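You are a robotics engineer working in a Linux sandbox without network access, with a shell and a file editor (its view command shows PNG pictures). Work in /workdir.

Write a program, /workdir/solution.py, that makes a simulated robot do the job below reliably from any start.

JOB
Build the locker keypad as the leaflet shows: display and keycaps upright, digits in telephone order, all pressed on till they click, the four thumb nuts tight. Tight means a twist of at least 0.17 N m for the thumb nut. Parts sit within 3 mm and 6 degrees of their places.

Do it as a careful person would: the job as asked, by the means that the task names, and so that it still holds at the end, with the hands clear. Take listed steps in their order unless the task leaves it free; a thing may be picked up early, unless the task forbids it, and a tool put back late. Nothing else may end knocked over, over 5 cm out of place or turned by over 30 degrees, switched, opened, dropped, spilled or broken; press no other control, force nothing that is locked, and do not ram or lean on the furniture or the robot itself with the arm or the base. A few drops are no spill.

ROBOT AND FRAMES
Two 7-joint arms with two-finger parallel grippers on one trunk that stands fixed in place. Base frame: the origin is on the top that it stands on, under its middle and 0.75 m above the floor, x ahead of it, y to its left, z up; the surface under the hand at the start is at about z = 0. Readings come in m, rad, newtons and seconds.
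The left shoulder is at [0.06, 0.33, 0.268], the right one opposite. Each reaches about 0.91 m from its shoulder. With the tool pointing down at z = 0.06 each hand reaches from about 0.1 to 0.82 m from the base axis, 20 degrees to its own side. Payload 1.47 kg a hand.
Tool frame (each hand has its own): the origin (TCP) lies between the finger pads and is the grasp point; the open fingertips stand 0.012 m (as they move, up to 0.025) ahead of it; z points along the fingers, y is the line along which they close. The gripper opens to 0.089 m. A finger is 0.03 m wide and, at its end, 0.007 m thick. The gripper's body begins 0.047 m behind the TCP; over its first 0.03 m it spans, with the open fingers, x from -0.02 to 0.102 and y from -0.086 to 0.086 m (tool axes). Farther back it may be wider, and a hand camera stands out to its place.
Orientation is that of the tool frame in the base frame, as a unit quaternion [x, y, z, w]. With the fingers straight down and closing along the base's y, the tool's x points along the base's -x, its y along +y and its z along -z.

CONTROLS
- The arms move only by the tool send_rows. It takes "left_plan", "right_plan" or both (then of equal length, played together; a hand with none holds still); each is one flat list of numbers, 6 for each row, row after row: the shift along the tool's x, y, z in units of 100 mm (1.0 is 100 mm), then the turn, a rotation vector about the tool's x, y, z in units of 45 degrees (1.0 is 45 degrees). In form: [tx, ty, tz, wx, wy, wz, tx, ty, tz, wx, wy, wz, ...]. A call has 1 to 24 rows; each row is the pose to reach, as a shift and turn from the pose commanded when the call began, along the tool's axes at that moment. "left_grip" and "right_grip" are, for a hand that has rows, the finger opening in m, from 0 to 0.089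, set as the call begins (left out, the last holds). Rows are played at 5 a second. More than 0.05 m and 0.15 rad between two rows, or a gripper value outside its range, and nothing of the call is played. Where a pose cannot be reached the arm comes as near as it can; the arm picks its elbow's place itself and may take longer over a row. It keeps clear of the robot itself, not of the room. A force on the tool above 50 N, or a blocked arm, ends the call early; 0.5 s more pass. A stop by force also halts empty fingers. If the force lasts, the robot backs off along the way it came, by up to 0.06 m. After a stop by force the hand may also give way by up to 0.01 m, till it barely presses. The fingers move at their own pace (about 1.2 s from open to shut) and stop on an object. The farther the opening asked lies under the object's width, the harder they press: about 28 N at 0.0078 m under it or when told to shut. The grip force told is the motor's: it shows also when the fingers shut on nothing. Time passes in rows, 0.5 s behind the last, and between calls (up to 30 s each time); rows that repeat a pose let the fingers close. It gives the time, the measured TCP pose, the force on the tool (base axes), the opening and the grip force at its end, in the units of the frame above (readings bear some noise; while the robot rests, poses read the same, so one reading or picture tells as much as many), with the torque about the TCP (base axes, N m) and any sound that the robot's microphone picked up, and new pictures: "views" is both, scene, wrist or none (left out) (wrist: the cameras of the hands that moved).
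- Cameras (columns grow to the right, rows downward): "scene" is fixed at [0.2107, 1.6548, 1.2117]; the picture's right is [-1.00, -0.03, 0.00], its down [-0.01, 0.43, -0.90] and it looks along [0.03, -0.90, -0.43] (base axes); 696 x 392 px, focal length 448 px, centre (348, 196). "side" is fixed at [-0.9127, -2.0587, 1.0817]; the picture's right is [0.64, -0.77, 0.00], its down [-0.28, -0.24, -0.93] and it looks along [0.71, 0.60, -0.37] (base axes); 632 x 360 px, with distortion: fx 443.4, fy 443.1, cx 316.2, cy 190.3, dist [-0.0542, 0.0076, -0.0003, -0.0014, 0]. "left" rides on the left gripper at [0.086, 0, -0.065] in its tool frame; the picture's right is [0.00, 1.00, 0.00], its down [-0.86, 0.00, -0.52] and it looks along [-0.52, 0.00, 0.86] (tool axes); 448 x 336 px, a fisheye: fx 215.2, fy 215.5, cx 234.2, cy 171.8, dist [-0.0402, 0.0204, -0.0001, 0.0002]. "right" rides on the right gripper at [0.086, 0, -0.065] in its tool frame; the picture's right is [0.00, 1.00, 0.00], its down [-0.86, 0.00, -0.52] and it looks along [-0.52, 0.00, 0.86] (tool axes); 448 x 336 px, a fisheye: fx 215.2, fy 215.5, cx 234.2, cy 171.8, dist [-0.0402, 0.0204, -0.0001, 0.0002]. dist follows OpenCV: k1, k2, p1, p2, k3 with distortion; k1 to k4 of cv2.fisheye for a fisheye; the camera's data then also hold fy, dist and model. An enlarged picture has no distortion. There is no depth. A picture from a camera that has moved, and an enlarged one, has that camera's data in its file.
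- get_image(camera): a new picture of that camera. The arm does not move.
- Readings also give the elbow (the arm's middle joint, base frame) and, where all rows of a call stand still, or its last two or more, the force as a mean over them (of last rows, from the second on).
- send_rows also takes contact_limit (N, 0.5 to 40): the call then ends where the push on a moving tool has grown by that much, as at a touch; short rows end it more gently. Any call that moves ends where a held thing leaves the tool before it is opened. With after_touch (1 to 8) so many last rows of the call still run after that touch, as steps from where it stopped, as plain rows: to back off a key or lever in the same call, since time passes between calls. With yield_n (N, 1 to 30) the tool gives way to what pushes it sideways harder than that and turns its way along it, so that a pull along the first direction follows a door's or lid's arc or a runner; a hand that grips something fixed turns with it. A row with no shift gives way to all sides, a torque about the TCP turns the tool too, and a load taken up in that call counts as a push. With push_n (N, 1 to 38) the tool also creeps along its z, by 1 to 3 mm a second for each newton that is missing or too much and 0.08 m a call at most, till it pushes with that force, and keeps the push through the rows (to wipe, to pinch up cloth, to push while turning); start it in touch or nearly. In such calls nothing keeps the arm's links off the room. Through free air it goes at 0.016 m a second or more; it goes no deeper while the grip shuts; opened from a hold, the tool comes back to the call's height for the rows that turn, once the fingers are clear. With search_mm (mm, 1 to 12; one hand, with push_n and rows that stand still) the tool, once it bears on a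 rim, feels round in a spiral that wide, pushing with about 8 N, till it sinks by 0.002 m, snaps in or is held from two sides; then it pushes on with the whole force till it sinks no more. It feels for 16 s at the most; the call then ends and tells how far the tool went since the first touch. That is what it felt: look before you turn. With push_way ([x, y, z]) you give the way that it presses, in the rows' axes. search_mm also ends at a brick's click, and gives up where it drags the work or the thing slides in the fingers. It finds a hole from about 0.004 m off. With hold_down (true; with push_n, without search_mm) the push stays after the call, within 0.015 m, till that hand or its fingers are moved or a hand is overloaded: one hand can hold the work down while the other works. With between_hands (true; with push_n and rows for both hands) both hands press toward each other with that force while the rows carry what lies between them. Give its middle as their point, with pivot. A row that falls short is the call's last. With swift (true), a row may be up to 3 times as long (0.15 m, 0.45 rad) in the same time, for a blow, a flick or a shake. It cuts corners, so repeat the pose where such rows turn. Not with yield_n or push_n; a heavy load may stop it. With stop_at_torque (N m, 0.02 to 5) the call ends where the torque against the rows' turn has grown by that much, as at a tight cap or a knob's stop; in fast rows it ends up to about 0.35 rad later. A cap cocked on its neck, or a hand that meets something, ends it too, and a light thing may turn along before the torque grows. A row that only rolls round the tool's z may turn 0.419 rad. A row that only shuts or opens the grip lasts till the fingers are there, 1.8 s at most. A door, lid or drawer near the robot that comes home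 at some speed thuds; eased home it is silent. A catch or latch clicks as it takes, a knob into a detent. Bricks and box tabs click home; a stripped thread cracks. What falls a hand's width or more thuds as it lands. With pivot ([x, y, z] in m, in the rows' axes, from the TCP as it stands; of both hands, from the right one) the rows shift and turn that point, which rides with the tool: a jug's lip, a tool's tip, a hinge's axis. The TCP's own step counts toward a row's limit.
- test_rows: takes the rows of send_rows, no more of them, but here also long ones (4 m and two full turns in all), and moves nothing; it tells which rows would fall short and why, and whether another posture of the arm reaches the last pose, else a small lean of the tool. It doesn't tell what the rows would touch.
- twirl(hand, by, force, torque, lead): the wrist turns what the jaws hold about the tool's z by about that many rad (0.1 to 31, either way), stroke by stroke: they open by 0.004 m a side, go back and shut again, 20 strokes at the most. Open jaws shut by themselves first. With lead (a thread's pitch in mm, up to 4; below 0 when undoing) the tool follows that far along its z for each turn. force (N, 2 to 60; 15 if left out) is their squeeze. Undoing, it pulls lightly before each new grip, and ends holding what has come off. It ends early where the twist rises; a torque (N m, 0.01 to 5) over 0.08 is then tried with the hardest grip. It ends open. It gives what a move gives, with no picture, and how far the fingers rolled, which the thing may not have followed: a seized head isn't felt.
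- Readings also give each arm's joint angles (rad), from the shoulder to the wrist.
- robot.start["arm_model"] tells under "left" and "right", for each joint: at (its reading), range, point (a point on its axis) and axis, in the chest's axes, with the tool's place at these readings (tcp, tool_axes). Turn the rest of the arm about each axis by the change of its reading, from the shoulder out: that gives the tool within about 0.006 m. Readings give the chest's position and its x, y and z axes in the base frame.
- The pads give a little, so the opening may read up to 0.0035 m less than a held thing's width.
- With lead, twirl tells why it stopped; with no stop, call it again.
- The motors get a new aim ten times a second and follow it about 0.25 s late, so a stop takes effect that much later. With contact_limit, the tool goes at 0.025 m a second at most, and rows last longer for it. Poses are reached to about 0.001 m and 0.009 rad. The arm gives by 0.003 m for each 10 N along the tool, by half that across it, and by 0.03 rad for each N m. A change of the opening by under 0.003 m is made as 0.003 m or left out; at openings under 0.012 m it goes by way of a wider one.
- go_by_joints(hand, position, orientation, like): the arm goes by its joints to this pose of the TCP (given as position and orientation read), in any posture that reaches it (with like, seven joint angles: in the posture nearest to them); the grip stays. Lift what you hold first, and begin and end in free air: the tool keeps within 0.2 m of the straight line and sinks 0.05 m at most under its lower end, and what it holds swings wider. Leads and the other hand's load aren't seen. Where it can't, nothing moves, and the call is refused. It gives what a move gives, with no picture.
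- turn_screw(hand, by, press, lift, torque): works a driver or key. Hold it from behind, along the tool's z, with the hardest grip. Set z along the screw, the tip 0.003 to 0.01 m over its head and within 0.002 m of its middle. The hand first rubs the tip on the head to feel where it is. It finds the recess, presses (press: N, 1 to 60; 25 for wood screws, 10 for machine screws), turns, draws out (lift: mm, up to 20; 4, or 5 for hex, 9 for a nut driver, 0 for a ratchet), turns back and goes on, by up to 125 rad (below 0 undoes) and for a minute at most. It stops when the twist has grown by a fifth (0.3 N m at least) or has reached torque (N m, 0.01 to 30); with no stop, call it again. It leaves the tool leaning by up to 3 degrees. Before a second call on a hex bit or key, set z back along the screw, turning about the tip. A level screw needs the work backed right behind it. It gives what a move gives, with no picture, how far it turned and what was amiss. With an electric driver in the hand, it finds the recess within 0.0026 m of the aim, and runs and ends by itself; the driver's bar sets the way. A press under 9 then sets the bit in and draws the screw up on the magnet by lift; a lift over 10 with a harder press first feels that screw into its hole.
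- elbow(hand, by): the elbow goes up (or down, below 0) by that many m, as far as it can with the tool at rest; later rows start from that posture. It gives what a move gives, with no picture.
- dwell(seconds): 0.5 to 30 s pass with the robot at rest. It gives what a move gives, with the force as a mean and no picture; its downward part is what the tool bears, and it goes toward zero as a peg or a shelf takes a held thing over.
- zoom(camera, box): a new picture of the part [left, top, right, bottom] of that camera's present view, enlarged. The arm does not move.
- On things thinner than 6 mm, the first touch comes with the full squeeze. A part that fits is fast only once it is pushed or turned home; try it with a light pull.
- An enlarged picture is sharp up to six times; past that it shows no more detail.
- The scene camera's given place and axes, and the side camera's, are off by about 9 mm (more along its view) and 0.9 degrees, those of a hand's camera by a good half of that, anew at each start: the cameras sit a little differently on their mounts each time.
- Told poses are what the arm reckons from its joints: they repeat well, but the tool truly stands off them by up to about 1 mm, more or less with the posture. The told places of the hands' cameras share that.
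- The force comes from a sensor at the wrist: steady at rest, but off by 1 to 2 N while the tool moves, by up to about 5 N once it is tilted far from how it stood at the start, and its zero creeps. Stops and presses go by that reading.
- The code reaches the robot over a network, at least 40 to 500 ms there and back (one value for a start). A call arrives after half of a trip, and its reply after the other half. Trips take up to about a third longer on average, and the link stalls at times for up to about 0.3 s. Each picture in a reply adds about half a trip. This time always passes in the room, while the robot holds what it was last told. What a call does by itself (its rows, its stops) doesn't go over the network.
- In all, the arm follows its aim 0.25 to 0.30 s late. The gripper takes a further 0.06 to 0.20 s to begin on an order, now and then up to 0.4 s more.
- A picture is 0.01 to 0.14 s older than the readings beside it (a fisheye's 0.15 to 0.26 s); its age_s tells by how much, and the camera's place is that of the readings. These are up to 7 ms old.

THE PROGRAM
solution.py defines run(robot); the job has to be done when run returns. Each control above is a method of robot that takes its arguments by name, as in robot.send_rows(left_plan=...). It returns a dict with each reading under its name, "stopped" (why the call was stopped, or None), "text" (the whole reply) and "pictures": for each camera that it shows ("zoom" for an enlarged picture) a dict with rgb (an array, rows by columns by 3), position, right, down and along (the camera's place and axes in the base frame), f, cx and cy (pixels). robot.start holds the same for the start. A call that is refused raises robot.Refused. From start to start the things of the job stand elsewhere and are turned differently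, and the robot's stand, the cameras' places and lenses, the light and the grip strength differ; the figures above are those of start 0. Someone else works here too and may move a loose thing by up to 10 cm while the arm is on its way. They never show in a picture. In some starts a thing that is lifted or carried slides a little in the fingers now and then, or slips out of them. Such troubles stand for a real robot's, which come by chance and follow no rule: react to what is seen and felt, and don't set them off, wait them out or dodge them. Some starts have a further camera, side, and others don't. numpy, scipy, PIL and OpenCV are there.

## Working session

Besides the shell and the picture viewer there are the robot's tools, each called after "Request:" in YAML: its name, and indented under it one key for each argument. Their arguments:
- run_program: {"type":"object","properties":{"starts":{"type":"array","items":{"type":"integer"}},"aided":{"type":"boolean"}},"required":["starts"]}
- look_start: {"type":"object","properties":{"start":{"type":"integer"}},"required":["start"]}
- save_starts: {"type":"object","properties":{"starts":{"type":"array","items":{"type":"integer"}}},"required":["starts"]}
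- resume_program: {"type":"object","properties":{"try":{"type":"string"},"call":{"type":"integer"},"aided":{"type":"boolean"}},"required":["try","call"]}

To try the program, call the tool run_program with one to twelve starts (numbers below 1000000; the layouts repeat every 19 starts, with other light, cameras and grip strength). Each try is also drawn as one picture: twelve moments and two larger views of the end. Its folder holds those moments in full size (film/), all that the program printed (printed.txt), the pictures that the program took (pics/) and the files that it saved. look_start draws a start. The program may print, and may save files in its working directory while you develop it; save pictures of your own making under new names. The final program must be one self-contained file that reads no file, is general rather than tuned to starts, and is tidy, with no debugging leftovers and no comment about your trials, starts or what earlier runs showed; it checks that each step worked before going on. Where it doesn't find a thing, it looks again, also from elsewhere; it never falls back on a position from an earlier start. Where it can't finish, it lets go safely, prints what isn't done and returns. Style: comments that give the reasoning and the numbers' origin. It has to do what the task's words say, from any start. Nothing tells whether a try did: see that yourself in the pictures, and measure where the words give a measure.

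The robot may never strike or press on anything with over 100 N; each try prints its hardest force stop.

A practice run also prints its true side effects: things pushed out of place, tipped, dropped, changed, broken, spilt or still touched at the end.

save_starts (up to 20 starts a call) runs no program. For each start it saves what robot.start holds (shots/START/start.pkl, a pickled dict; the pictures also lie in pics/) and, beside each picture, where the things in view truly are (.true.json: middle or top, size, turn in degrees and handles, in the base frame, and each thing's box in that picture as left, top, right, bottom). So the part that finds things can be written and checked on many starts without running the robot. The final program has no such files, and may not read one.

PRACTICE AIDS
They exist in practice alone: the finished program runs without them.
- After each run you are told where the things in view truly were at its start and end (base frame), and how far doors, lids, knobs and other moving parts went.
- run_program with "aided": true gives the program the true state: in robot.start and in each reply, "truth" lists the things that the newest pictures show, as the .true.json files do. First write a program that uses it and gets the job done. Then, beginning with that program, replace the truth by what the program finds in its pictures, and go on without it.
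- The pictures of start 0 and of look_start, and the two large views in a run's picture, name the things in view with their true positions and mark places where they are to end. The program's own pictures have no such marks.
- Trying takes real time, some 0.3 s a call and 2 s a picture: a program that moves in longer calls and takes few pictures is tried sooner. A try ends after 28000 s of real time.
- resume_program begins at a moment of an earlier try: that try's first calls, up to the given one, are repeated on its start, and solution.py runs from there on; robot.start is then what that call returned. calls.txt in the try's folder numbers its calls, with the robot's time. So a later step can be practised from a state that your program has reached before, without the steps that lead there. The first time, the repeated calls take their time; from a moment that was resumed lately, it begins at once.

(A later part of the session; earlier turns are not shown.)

Request:
run_program:
  starts: [62,63,67,68,70,74,75,57,60,64,65,66]

```text
start 62: the program ran to its end; ended at 1193 s after 698 calls; force stops 0; side effects: none; picture: runs/037_start62/film.png
truly, at the start (base frame, m): grey keypad housing middle [0.37, 0.08, 0.032], turned -90.0 degrees; green circuit board middle [0.36, -0.11, 0.025], turned -90.0 degrees; front plate middle [0.37, 0.315, 0.035], turned -90.0 degrees; display middle [0.488, 0.436, 0.021], turned -5.0 degrees; thumb nut middle [0.168, 0.499, 0.008], turned -119.0 degrees; thumb nut middle [0.326, 0.494, 0.02], turned 82.0 degrees; thumb nut middle [0.177, 0.255, 0.012], turned 88.0 degrees; thumb nut middle [0.169, 0.427, 0.008], turned -38.0 degrees; one keycap middle [0.397, -0.335, 0.02], turned 124.0 degrees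; two keycap middle [0.311, -0.384, 0.014], turned -173.0 degrees; three keycap middle [0.558, -0.353, 0.02], turned 71.0 degrees; four keycap middle [0.249, -0.215, 0.02], turned -145.0 degrees; five keycap middle [0.489, -0.327, 0.02], turned 0.0 degrees; six keycap middle [0.179, 0.048, 0.008], turned 24.0 degrees; seven keycap middle [0.168, -0.22, 0.008], turned 173.0 degrees; eight keycap middle [0.524, -0.232, 0.02], turned -29.0 degrees
truly, at the end (base frame, m): grey keypad housing middle [0.37, 0.079, 0.032], turned -90.0 degrees; green circuit board middle [0.362, 0.08, 0.037], turned -90.0 degrees; front plate middle [0.362, 0.08, 0.053], turned -90.0 degrees; display middle [0.456, 0.081, 0.035], turned -90.0 degrees; thumb nut middle [0.168, 0.499, 0.008], turned -119.0 degrees; thumb nut middle [0.283, 0.143, 0.049], turned -69.0 degrees; thumb nut middle [0.499, 0.146, 0.048], turned 144.0 degrees; thumb nut middle [0.499, 0.014, 0.048], turned 96.0 degrees; one keycap middle [0.402, 0.124, 0.051], turned -90.0 degrees; two keycap middle [0.402, 0.08, 0.051], turned -94.0 degrees; three keycap middle [0.558, -0.353, 0.02], turned 71.0 degrees; four keycap middle [0.373, -0.09, 0.02], turned -90.0 degrees; five keycap middle [0.433, -0.171, 0.02], turned -90.0 degrees; six keycap middle [0.179, 0.048, 0.008], turned 24.0 degrees; seven keycap middle [0.168, -0.22, 0.008], turned 173.0 degrees; eight keycap middle [0.524, -0.232, 0.02], turned -29.0 degrees
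END [('keycap', 2)] 1192.8

start 63: the program ran to its end; ended at 850 s after 348 calls; force stops 0; side effects: none; picture: runs/037_start63/film.png
truly, at the start (base frame, m): grey keypad housing middle [0.37, -0.07, 0.032], turned -90.0 degrees; green circuit board middle [0.36, -0.26, 0.025], turned -90.0 degrees; front plate middle [0.37, 0.165, 0.035], turned -90.0 degrees; display middle [0.354, 0.342, 0.021], turned -101.0 degrees; thumb nut middle [0.171, 0.215, 0.008], turned -17.0 degrees; thumb nut middle [0.235, 0.346, 0.02], turned -57.0 degrees; thumb nut middle [0.19, 0.272, 0.01], turned -20.0 degrees; thumb nut middle [0.214, 0.391, 0.01], turned 144.0 degrees; one keycap middle [0.523, -0.467, 0.02], turned -173.0 degrees; two keycap middle [0.185, -0.491, 0.014], turned -170.0 degrees; three keycap middle [0.517, -0.397, 0.02], turned -37.0 degrees; four keycap middle [0.345, -0.472, 0.02], turned -26.0 degrees; five keycap middle [0.552, -0.54, 0.008], turned -176.0 degrees; six keycap middle [0.28, -0.507, 0.02], turned 175.0 degrees; seven keycap middle [0.202, -0.262, 0.02], turned -26.0 degrees; eight keycap middle [0.419, -0.393, 0.02], turned -73.0 degrees
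truly, at the end (base frame, m): grey keypad housing middle [0.37, -0.07, 0.032], turned -90.0 degrees; green circuit board middle [0.362, -0.07, 0.037], turned -90.0 degrees; front plate middle [0.37, 0.165, 0.035], turned -90.0 degrees; display middle [0.445, -0.266, 0.021], turned -155.0 degrees; thumb nut middle [0.171, 0.215, 0.008], turned -17.0 degrees; thumb nut middle [0.235, 0.346, 0.02], turned -57.0 degrees; thumb nut middle [0.19, 0.272, 0.01], turned -20.0 degrees; thumb nut middle [0.214, 0.391, 0.01], turned 144.0 degrees; one keycap middle [0.523, -0.467, 0.02], turned -173.0 degrees; two keycap middle [0.185, -0.491, 0.014], turned -170.0 degrees; three keycap middle [0.517, -0.397, 0.02], turned -37.0 degrees; four keycap middle [0.345, -0.472, 0.02], turned -26.0 degrees; five keycap middle [0.552, -0.54, 0.008], turned -176.0 degrees; six keycap middle [0.28, -0.507, 0.02], turned 175.0 degrees; seven keycap middle [0.202, -0.262, 0.02], turned -26.0 degrees; eight keycap middle [0.419, -0.393, 0.02], turned -73.0 degrees
END [('display', 1), ('front plate', 1), ('thumb nut', 2), ('keycap', 5)] 849.7

start 67: the program ran to its end; ended at 1151 s after 638 calls; force stops 0; side effects: none; picture: runs/037_start67/film.png
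truly, at the start (base frame, m): grey keypad housing middle [0.37, -0.02, 0.032], turned -90.0 degrees; green circuit board middle [0.36, -0.21, 0.025], turned -90.0 degrees; front plate middle [0.37, 0.215, 0.035], turned -90.0 degrees; display middle [0.501, 0.362, 0.021], turned 52.0 degrees; thumb nut middle [0.215, 0.392, 0.02], turned 80.0 degrees; thumb nut middle [0.172, 0.181, 0.008], turned -127.0 degrees; thumb nut middle [0.337, 0.443, 0.008], turned 0.0 degrees; thumb nut middle [0.287, 0.402, 0.02], turned 43.0 degrees; one keycap middle [0.429, -0.448, 0.02], turned 23.0 degrees; two keycap middle [0.309, -0.387, 0.02], turned -20.0 degrees; three keycap middle [0.356, -0.487, 0.008], turned -5.0 degrees; four keycap middle [0.305, -0.482, 0.014], turned 1.0 degrees; five keycap middle [0.514, -0.391, 0.02], turned 30.0 degrees; six keycap middle [0.231, -0.336, 0.02], turned 78.0 degrees; seven keycap middle [0.294, -0.323, 0.02], turned -169.0 degrees; eight keycap middle [0.523, -0.31, 0.02], turned -76.0 degrees
truly, at the end (base frame, m): grey keypad housing middle [0.368, -0.016, 0.032], turned -89.0 degrees; green circuit board middle [0.359, -0.017, 0.037], turned -89.0 degrees; front plate middle [0.361, -0.017, 0.053], turned -89.0 degrees; display middle [0.453, -0.015, 0.035], turned -89.0 degrees; thumb nut middle [0.496, 0.052, 0.048], turned -88.0 degrees; thumb nut middle [0.498, -0.08, 0.048], turned 112.0 degrees; thumb nut middle [0.332, 0.44, 0.01], turned 4.0 degrees; thumb nut middle [0.361, -0.044, 0.049], turned -77.0 degrees; one keycap middle [0.399, 0.028, 0.051], turned -89.0 degrees; two keycap middle [0.399, -0.016, 0.051], turned -89.0 degrees; three keycap middle [0.4, -0.06, 0.051], turned -89.0 degrees; four keycap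 middle [0.444, -0.04, 0.058], turned -72.0 degrees; five keycap middle [0.514, -0.391, 0.02], turned 30.0 degrees; six keycap middle [0.231, -0.336, 0.02], turned 78.0 degrees; seven keycap middle [0.311, 0.026, 0.051], turned -89.0 degrees; eight keycap middle [0.523, -0.31, 0.02], turned -76.0 degrees
END [] 1150.6

start 68: the program ran to its end; ended at 549 s after 301 calls; force stops 0; side effects: none; picture: runs/037_start68/film.png
truly, at the start (base frame, m): grey keypad housing middle [0.37, 0.08, 0.032], turned -90.0 degrees; green circuit board middle [0.36, -0.11, 0.025], turned -90.0 degrees; front plate middle [0.37, 0.315, 0.035], turned -90.0 degrees; display middle [0.521, 0.477, 0.021], turned 21.0 degrees; thumb nut middle [0.157, 0.525, 0.008], turned 94.0 degrees; thumb nut middle [0.21, 0.431, 0.02], turned -153.0 degrees; thumb nut middle [0.296, 0.546, 0.008], turned 144.0 degrees; thumb nut middle [0.325, 0.449, 0.02], turned 116.0 degrees; one keycap middle [0.557, -0.281, 0.02], turned 25.0 degrees; two keycap middle [0.184, -0.208, 0.015], turned -137.0 degrees; three keycap middle [0.509, -0.173, 0.02], turned -177.0 degrees; four keycap middle [0.205, -0.274, 0.02], turned -157.0 degrees; five keycap middle [0.5, -0.365, 0.02], turned -172.0 degrees; six keycap middle [0.257, -0.326, 0.02], turned -80.0 degrees; seven keycap middle [0.321, -0.305, 0.02], turned -144.0 degrees; eight keycap middle [0.403, -0.39, 0.008], turned 117.0 degrees
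truly, at the end (base frame, m): grey keypad housing middle [0.367, 0.08, 0.032], turned -91.0 degrees; green circuit board middle [0.359, 0.08, 0.037], turned -91.0 degrees; front plate middle [0.359, 0.079, 0.053], turned -90.0 degrees; display middle [0.453, 0.078, 0.035], turned -91.0 degrees; thumb nut middle [0.157, 0.525, 0.008], turned 94.0 degrees; thumb nut middle [0.21, 0.431, 0.02], turned -153.0 degrees; thumb nut middle [0.296, 0.546, 0.008], turned 144.0 degrees; thumb nut middle [0.325, 0.449, 0.02], turned 116.0 degrees; one keycap middle [0.557, -0.281, 0.02], turned 25.0 degrees; two keycap middle [0.184, -0.208, 0.015], turned -137.0 degrees; three keycap middle [0.509, -0.173, 0.02], turned -177.0 degrees; four keycap middle [0.205, -0.274, 0.02], turned -157.0 degrees; five keycap middle [0.5, -0.365, 0.02], turned -172.0 degrees; six keycap middle [0.257, -0.326, 0.02], turned -80.0 degrees; seven keycap middle [0.321, -0.305, 0.02], turned -144.0 degrees; eight keycap middle [0.403, -0.39, 0.008], turned 117.0 degrees
END [('front plate', 1), ('thumb nut', 2), ('keycap', 5)] 548.4

start 70: the program ran to its end; ended at 1081 s after 543 calls; force stops 0; side effects: none; picture: runs/037_start70/film.png
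truly, at the start (base frame, m): grey keypad housing middle [0.37, -0.02, 0.032], turned -90.0 degrees; green circuit board middle [0.36, -0.21, 0.025], turned -90.0 degrees; front plate middle [0.37, 0.215, 0.035], turned -90.0 degrees; display middle [0.441, 0.422, 0.021], turned 89.0 degrees; thumb nut middle [0.233, 0.445, 0.008], turned 129.0 degrees; thumb nut middle [0.162, 0.41, 0.008], turned 21.0 degrees; thumb nut middle [0.282, 0.344, 0.02], turned 177.0 degrees; thumb nut middle [0.172, 0.157, 0.008], turned 48.0 degrees; one keycap middle [0.38, -0.339, 0.02], turned -30.0 degrees; two keycap middle [0.179, -0.387, 0.008], turned -69.0 degrees; three keycap middle [0.384, -0.432, 0.02], turned -135.0 degrees; four keycap middle [0.272, -0.443, 0.02], turned 107.0 degrees; five keycap middle [0.452, -0.406, 0.02], turned -166.0 degrees; six keycap middle [0.242, -0.375, 0.02], turned -92.0 degrees; seven keycap middle [0.169, -0.124, 0.008], turned 11.0 degrees; eight keycap middle [0.518, -0.484, 0.014], turned 85.0 degrees
truly, at the end (base frame, m): grey keypad housing middle [0.368, -0.019, 0.032], turned -89.0 degrees; green circuit board middle [0.36, -0.02, 0.037], turned -90.0 degrees; front plate middle [0.361, -0.019, 0.053], turned -89.0 degrees; display middle [0.454, -0.019, 0.035], turned -89.0 degrees; thumb nut middle [0.497, 0.048, 0.048], turned 69.0 degrees; thumb nut middle [0.162, 0.41, 0.008], turned 21.0 degrees; thumb nut middle [0.368, -0.015, 0.05], turned -3.0 degrees; thumb nut middle [0.498, -0.084, 0.048], turned 90.0 degrees; one keycap middle [0.4, 0.025, 0.051], turned -90.0 degrees; two keycap middle [0.179, -0.387, 0.008], turned -69.0 degrees; three keycap middle [0.401, -0.063, 0.051], turned -90.0 degrees; four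 keycap middle [0.356, 0.024, 0.051], turned -90.0 degrees; five keycap middle [0.356, 0.018, 0.068], turned -90.0 degrees; six keycap middle [0.357, -0.064, 0.051], turned -90.0 degrees; seven keycap middle [0.169, -0.124, 0.008], turned 11.0 degrees; eight keycap middle [0.518, -0.484, 0.014], turned 85.0 degrees
END [] 1080.9

start 74: the program ran to its end; ended at 720 s after 288 calls; force stops 0; side effects: none; picture: runs/037_start74/film.png
truly, at the start (base frame, m): grey keypad housing middle [0.37, 0.08, 0.032], turned -90.0 degrees; green circuit board middle [0.36, -0.11, 0.025], turned -90.0 degrees; front plate middle [0.37, 0.315, 0.035], turned -90.0 degrees; display middle [0.425, 0.54, 0.019], turned 109.0 degrees; thumb nut middle [0.278, 0.545, 0.008], turned -40.0 degrees; thumb nut middle [0.206, 0.488, 0.02], turned -175.0 degrees; thumb nut middle [0.323, 0.486, 0.02], turned 135.0 degrees; thumb nut middle [0.207, 0.433, 0.02], turned 61.0 degrees; one keycap middle [0.545, -0.331, 0.02], turned -59.0 degrees; two keycap middle [0.19, -0.311, 0.015], turned -1.0 degrees; three keycap middle [0.377, -0.3, 0.02], turned -115.0 degrees; four keycap middle [0.179, -0.147, 0.008], turned 93.0 degrees; five keycap middle [0.536, -0.17, 0.02], turned 74.0 degrees; six keycap middle [0.18, -0.073, 0.014], turned -108.0 degrees; seven keycap middle [0.31, -0.266, 0.02], turned -136.0 degrees; eight keycap middle [0.478, -0.341, 0.02], turned 69.0 degrees
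truly, at the end (base frame, m): grey keypad housing middle [0.37, 0.08, 0.032], turned -90.0 degrees; green circuit board middle [0.362, 0.08, 0.037], turned -90.0 degrees; front plate middle [0.37, 0.315, 0.035], turned -90.0 degrees; display middle [0.471, 0.128, 0.047], turned -84.0 degrees; thumb nut middle [0.278, 0.545, 0.008], turned -40.0 degrees; thumb nut middle [0.206, 0.488, 0.02], turned -175.0 degrees; thumb nut middle [0.323, 0.486, 0.02], turned 135.0 degrees; thumb nut middle [0.207, 0.433, 0.02], turned 61.0 degrees; one keycap middle [0.545, -0.331, 0.02], turned -59.0 degrees; two keycap middle [0.19, -0.311, 0.015], turned -1.0 degrees; three keycap middle [0.377, -0.3, 0.02], turned -115.0 degrees; four keycap middle [0.179, -0.147, 0.008], turned 93.0 degrees; five keycap middle [0.536, -0.17, 0.02], turned 74.0 degrees; six keycap middle [0.18, -0.073, 0.014], turned -108.0 degrees; seven keycap middle [0.31, -0.266, 0.02], turned -136.0 degrees; eight keycap middle [0.478, -0.341, 0.02], turned 69.0 degrees
END [('display', 1), ('front plate', 1), ('thumb nut', 2), ('keycap', 5)] 719.8

start 75: the program ran to its end; ended at 1344 s after 664 calls; force stops 0; side effects: none; picture: runs/037_start75/film.png
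truly, at the start (base frame, m): grey keypad housing middle [0.37, 0.18, 0.032], turned -90.0 degrees; green circuit board middle [0.36, -0.01, 0.025], turned -90.0 degrees; front plate middle [0.37, 0.415, 0.035], turned -90.0 degrees; display middle [0.566, 0.593, 0.021], turned -73.0 degrees; thumb nut middle [0.164, 0.614, 0.008], turned 103.0 degrees; thumb nut middle [0.187, 0.485, 0.008], turned -85.0 degrees; thumb nut middle [0.237, 0.584, 0.02], turned -76.0 degrees; thumb nut middle [0.187, 0.397, 0.008], turned -113.0 degrees; one keycap middle [0.462, -0.288, 0.014], turned -110.0 degrees; two keycap middle [0.344, -0.125, 0.02], turned 58.0 degrees; three keycap middle [0.552, -0.113, 0.02], turned 19.0 degrees; four keycap middle [0.255, -0.175, 0.02], turned 36.0 degrees; five keycap middle [0.515, -0.196, 0.02], turned 67.0 degrees; six keycap middle [0.337, -0.256, 0.02], turned -64.0 degrees; seven keycap middle [0.179, -0.177, 0.008], turned 102.0 degrees; eight keycap middle [0.351, -0.181, 0.02], turned 41.0 degrees
truly, at the end (base frame, m): grey keypad housing middle [0.37, 0.181, 0.032], turned -90.0 degrees; green circuit board middle [0.361, 0.18, 0.037], turned -90.0 degrees; front plate middle [0.361, 0.18, 0.053], turned -90.0 degrees; display middle [0.455, 0.18, 0.035], turned -90.0 degrees; thumb nut middle [0.164, 0.614, 0.008], turned 103.0 degrees; thumb nut middle [0.499, 0.247, 0.048], turned 138.0 degrees; thumb nut middle [0.291, 0.193, 0.053], turned 90.0 degrees; thumb nut middle [0.499, 0.115, 0.048], turned 116.0 degrees; one keycap middle [0.401, 0.224, 0.051], turned -91.0 degrees; two keycap middle [0.401, 0.18, 0.051], turned -90.0 degrees; three keycap middle [0.552, -0.113, 0.02], turned 19.0 degrees; four keycap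 middle [0.255, -0.175, 0.02], turned 36.0 degrees; five keycap middle [0.515, -0.196, 0.02], turned 67.0 degrees; six keycap middle [0.357, 0.136, 0.051], turned -90.0 degrees; seven keycap middle [0.179, -0.177, 0.008], turned 102.0 degrees; eight keycap middle [0.313, 0.18, 0.051], turned -89.0 degrees
END [] 1344.2

start 57: the program ran to its end; ended at 1169 s after 656 calls; force stops 0; side effects: none; picture: runs/037_start57/film.png
truly, at the start (base frame, m): grey keypad housing middle [0.331, -0.008, 0.032], turned 83.0 degrees; green circuit board middle [0.36, -0.21, 0.025], turned -90.0 degrees; front plate middle [0.37, 0.215, 0.035], turned -90.0 degrees; display middle [0.541, 0.369, 0.021], turned -131.0 degrees; thumb nut middle [0.183, 0.449, 0.008], turned 80.0 degrees; thumb nut middle [0.258, 0.369, 0.02], turned 10.0 degrees; thumb nut middle [0.344, 0.328, 0.02], turned 161.0 degrees; thumb nut middle [0.333, 0.429, 0.02], turned -45.0 degrees; one keycap middle [0.373, -0.412, 0.02], turned -75.0 degrees; two keycap middle [0.229, -0.49, 0.014], turned 40.0 degrees; three keycap middle [0.539, -0.465, 0.02], turned -111.0 degrees; four keycap middle [0.188, -0.181, 0.015], turned -85.0 degrees; five keycap middle [0.534, -0.397, 0.02], turned -163.0 degrees; six keycap middle [0.311, -0.443, 0.02], turned -4.0 degrees; seven keycap middle [0.21, -0.435, 0.02], turned 119.0 degrees; eight keycap middle [0.544, -0.311, 0.02], turned 40.0 degrees
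truly, at the end (base frame, m): grey keypad housing middle [0.331, -0.007, 0.032], turned 82.0 degrees; green circuit board middle [0.339, -0.008, 0.037], turned 82.0 degrees; front plate middle [0.339, -0.008, 0.053], turned 82.0 degrees; display middle [0.246, 0.005, 0.035], turned 81.0 degrees; thumb nut middle [0.213, 0.077, 0.048], turned -128.0 degrees; thumb nut middle [0.257, 0.367, 0.02], turned 21.0 degrees; thumb nut middle [0.433, -0.033, 0.05], turned -159.0 degrees; thumb nut middle [0.194, -0.054, 0.048], turned -55.0 degrees; one keycap middle [0.293, -0.046, 0.051], turned 82.0 degrees; two keycap middle [0.3, -0.002, 0.051], turned 78.0 degrees; three keycap middle [0.539, -0.465, 0.02], turned -111.0 degrees; four keycap middle [0.188, -0.181, 0.015], turned -85.0 degrees; five keycap middle [0.534, -0.397, 0.02], turned -163.0 degrees; six keycap middle [0.35, 0.035, 0.051], turned 82.0 degrees; seven keycap middle [0.21, -0.435, 0.02], turned 119.0 degrees; eight keycap middle [0.544, -0.311, 0.02], turned 40.0 degrees
END [] 1169.1

start 60: the program ran to its end; ended at 1516 s after 808 calls; force stops 0; side effects: none; picture: runs/037_start60/film.png
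truly, at the start (base frame, m): grey keypad housing middle [0.37, 0.08, 0.032], turned -90.0 degrees; green circuit board middle [0.36, -0.11, 0.025], turned -90.0 degrees; front plate middle [0.37, 0.315, 0.035], turned -90.0 degrees; display middle [0.396, 0.536, 0.02], turned 63.0 degrees; thumb nut middle [0.176, 0.303, 0.008], turned -88.0 degrees; thumb nut middle [0.228, 0.461, 0.02], turned -152.0 degrees; thumb nut middle [0.179, 0.251, 0.008], turned -43.0 degrees; thumb nut middle [0.268, 0.512, 0.02], turned -156.0 degrees; one keycap middle [0.517, -0.301, 0.02], turned 34.0 degrees; two keycap middle [0.296, -0.357, 0.02], turned -76.0 degrees; three keycap middle [0.411, -0.27, 0.02], turned 112.0 degrees; four keycap middle [0.206, -0.279, 0.02], turned 83.0 degrees; five keycap middle [0.489, -0.381, 0.015], turned -1.0 degrees; six keycap middle [0.263, -0.299, 0.02], turned -34.0 degrees; seven keycap middle [0.328, -0.225, 0.02], turned -87.0 degrees; eight keycap middle [0.559, -0.208, 0.02], turned 123.0 degrees
truly, at the end (base frame, m): grey keypad housing middle [0.37, 0.081, 0.032], turned -89.0 degrees; green circuit board middle [0.361, 0.08, 0.037], turned -89.0 degrees; front plate middle [0.361, 0.081, 0.053], turned -89.0 degrees; display middle [0.455, 0.082, 0.035], turned -89.0 degrees; thumb nut middle [0.5, 0.017, 0.048], turned -48.0 degrees; thumb nut middle [0.229, 0.463, 0.02], turned -150.0 degrees; thumb nut middle [0.498, 0.149, 0.048], turned -1.0 degrees; thumb nut middle [0.43, 0.15, 0.049], turned -10.0 degrees; one keycap middle [0.517, -0.301, 0.02], turned 34.0 degrees; two keycap middle [0.372, -0.091, 0.02], turned -90.0 degrees; three keycap middle [0.402, 0.037, 0.051], turned -89.0 degrees; four keycap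 middle [0.206, -0.279, 0.02], turned 83.0 degrees; five keycap middle [0.489, -0.381, 0.015], turned 0.0 degrees; six keycap middle [0.358, 0.036, 0.051], turned -90.0 degrees; seven keycap middle [0.414, 0.097, 0.049], turned -106.0 degrees; eight keycap middle [0.559, -0.208, 0.02], turned 123.0 degrees
END [] 1515.7

start 64: the program ran to its end; ended at 1282 s after 641 calls; force stops 0; side effects: none; picture: runs/037_start64/film.png
truly, at the start (base frame, m): grey keypad housing middle [0.37, -0.02, 0.032], turned -90.0 degrees; green circuit board middle [0.36, -0.21, 0.025], turned -90.0 degrees; front plate middle [0.37, 0.215, 0.035], turned -90.0 degrees; display middle [0.404, 0.376, 0.021], turned 80.0 degrees; thumb nut middle [0.301, 0.403, 0.02], turned -160.0 degrees; thumb nut middle [0.322, 0.349, 0.02], turned 109.0 degrees; thumb nut middle [0.162, 0.221, 0.008], turned -110.0 degrees; thumb nut middle [0.175, 0.354, 0.008], turned -17.0 degrees; one keycap middle [0.489, -0.361, 0.02], turned -79.0 degrees; two keycap middle [0.179, -0.377, 0.008], turned 95.0 degrees; three keycap middle [0.422, -0.489, 0.008], turned 154.0 degrees; four keycap middle [0.207, -0.44, 0.02], turned -169.0 degrees; five keycap middle [0.414, -0.325, 0.02], turned -113.0 degrees; six keycap middle [0.307, -0.335, 0.02], turned 162.0 degrees; seven keycap middle [0.207, -0.32, 0.02], turned -127.0 degrees; eight keycap middle [0.566, -0.325, 0.02], turned -151.0 degrees
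truly, at the end (base frame, m): grey keypad housing middle [0.37, -0.019, 0.032], turned -89.0 degrees; green circuit board middle [0.361, -0.019, 0.037], turned -89.0 degrees; front plate middle [0.362, -0.019, 0.053], turned -89.0 degrees; display middle [0.455, -0.018, 0.035], turned -90.0 degrees; thumb nut middle [0.498, 0.049, 0.048], turned 179.0 degrees; thumb nut middle [0.499, -0.083, 0.048], turned -135.0 degrees; thumb nut middle [0.162, 0.221, 0.008], turned -110.0 degrees; thumb nut middle [0.175, 0.354, 0.008], turned -17.0 degrees; one keycap middle [0.4, 0.025, 0.051], turned -90.0 degrees; two keycap middle [0.179, -0.377, 0.008], turned 95.0 degrees; three keycap middle [0.434, -0.076, 0.055], turned 9.0 degrees; four keycap middle [0.207, -0.44, 0.02], turned -169.0 degrees; five keycap middle [0.357, -0.019, 0.051], turned -89.0 degrees; six keycap middle [0.358, -0.063, 0.051], turned -89.0 degrees; seven keycap middle [0.207, -0.32, 0.02], turned -127.0 degrees; eight keycap middle [0.566, -0.325, 0.02], turned -151.0 degrees
END [] 1281.6

start 65: the program ran to its end; ended at 937 s after 532 calls; force stops 0; side effects: none; picture: runs/037_start65/film.png
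truly, at the start (base frame, m): grey keypad housing middle [0.345, 0.214, 0.032], turned 94.0 degrees; green circuit board middle [0.36, -0.01, 0.025], turned -90.0 degrees; front plate middle [0.37, 0.415, 0.035], turned -90.0 degrees; display middle [0.402, 0.582, 0.021], turned -152.0 degrees; thumb nut middle [0.167, 0.55, 0.008], turned -5.0 degrees; thumb nut middle [0.173, 0.477, 0.008], turned -44.0 degrees; thumb nut middle [0.259, 0.534, 0.02], turned -19.0 degrees; thumb nut middle [0.249, 0.61, 0.02], turned -144.0 degrees; one keycap middle [0.396, -0.184, 0.02], turned -85.0 degrees; two keycap middle [0.196, -0.286, 0.008], turned 7.0 degrees; three keycap middle [0.464, -0.125, 0.02], turned -87.0 degrees; four keycap middle [0.318, -0.179, 0.02], turned -64.0 degrees; five keycap middle [0.54, -0.153, 0.02], turned -166.0 degrees; six keycap middle [0.32, -0.113, 0.02], turned 166.0 degrees; seven keycap middle [0.18, -0.133, 0.008], turned -107.0 degrees; eight keycap middle [0.529, -0.087, 0.02], turned 136.0 degrees
truly, at the end (base frame, m): grey keypad housing middle [0.335, 0.213, 0.032], turned 95.0 degrees; green circuit board middle [0.343, 0.213, 0.037], turned 95.0 degrees; front plate middle [0.343, 0.213, 0.053], turned 95.0 degrees; display middle [0.249, 0.206, 0.035], turned 94.0 degrees; thumb nut middle [0.167, 0.55, 0.008], turned -5.0 degrees; thumb nut middle [0.173, 0.477, 0.008], turned -44.0 degrees; thumb nut middle [0.212, 0.137, 0.048], turned -21.0 degrees; thumb nut middle [0.485, 0.159, 0.048], turned 58.0 degrees; one keycap middle [0.307, 0.166, 0.051], turned 94.0 degrees; two keycap middle [0.196, -0.286, 0.008], turned 7.0 degrees; three keycap middle [0.3, 0.254, 0.051], turned 94.0 degrees; four keycap middle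 [0.476, 0.292, 0.053], turned -14.0 degrees; five keycap middle [0.54, -0.153, 0.02], turned -166.0 degrees; six keycap middle [0.343, 0.258, 0.051], turned 94.0 degrees; seven keycap middle [0.18, -0.133, 0.008], turned -107.0 degrees; eight keycap middle [0.529, -0.087, 0.02], turned 136.0 degrees
END [] 937.0

start 66: the program ran to its end; ended at 1340 s after 662 calls; force stops 0; side effects: none; picture: runs/037_start66/film.png
truly, at the start (base frame, m): grey keypad housing middle [0.37, 0.08, 0.032], turned -90.0 degrees; green circuit board middle [0.36, -0.11, 0.025], turned -90.0 degrees; front plate middle [0.37, 0.315, 0.035], turned -90.0 degrees; display middle [0.516, 0.478, 0.021], turned -119.0 degrees; thumb nut middle [0.166, 0.224, 0.008], turned 170.0 degrees; thumb nut middle [0.181, 0.271, 0.008], turned -88.0 degrees; thumb nut middle [0.27, 0.523, 0.02], turned -82.0 degrees; thumb nut middle [0.19, 0.501, 0.012], turned -64.0 degrees; one keycap middle [0.542, -0.382, 0.014], turned 90.0 degrees; two keycap middle [0.174, -0.367, 0.008], turned 108.0 degrees; three keycap middle [0.557, -0.173, 0.02], turned -114.0 degrees; four keycap middle [0.256, -0.382, 0.016], turned -111.0 degrees; five keycap middle [0.47, -0.285, 0.02], turned 76.0 degrees; six keycap middle [0.165, 0.025, 0.008], turned -173.0 degrees; seven keycap middle [0.206, -0.231, 0.02], turned 160.0 degrees; eight keycap middle [0.55, -0.313, 0.02], turned -41.0 degrees
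truly, at the end (base frame, m): grey keypad housing middle [0.371, 0.08, 0.032], turned -90.0 degrees; green circuit board middle [0.362, 0.08, 0.037], turned -90.0 degrees; front plate middle [0.364, 0.08, 0.053], turned -90.0 degrees; display middle [0.456, 0.08, 0.035], turned -90.0 degrees; thumb nut middle [0.5, 0.013, 0.048], turned -149.0 degrees; thumb nut middle [0.5, 0.145, 0.048], turned -77.0 degrees; thumb nut middle [0.533, 0.151, 0.026], turned 24.0 degrees; thumb nut middle [0.493, 0.1, 0.049], turned -81.0 degrees; one keycap middle [0.542, -0.382, 0.014], turned 90.0 degrees; two keycap middle [0.174, -0.367, 0.008], turned 108.0 degrees; three keycap middle [0.557, -0.173, 0.02], turned -114.0 degrees; four keycap middle [0.359, 0.124, 0.051], turned -90.0 degrees; five keycap middle [0.366, 0.091, 0.061], turned 80.0 degrees; six keycap middle [0.165, 0.025, 0.008], turned -173.0 degrees; seven keycap middle [0.206, -0.231, 0.02], turned 160.0 degrees; eight keycap middle [0.55, -0.313, 0.02], turned -41.0 degrees
END [] 1340.2
```

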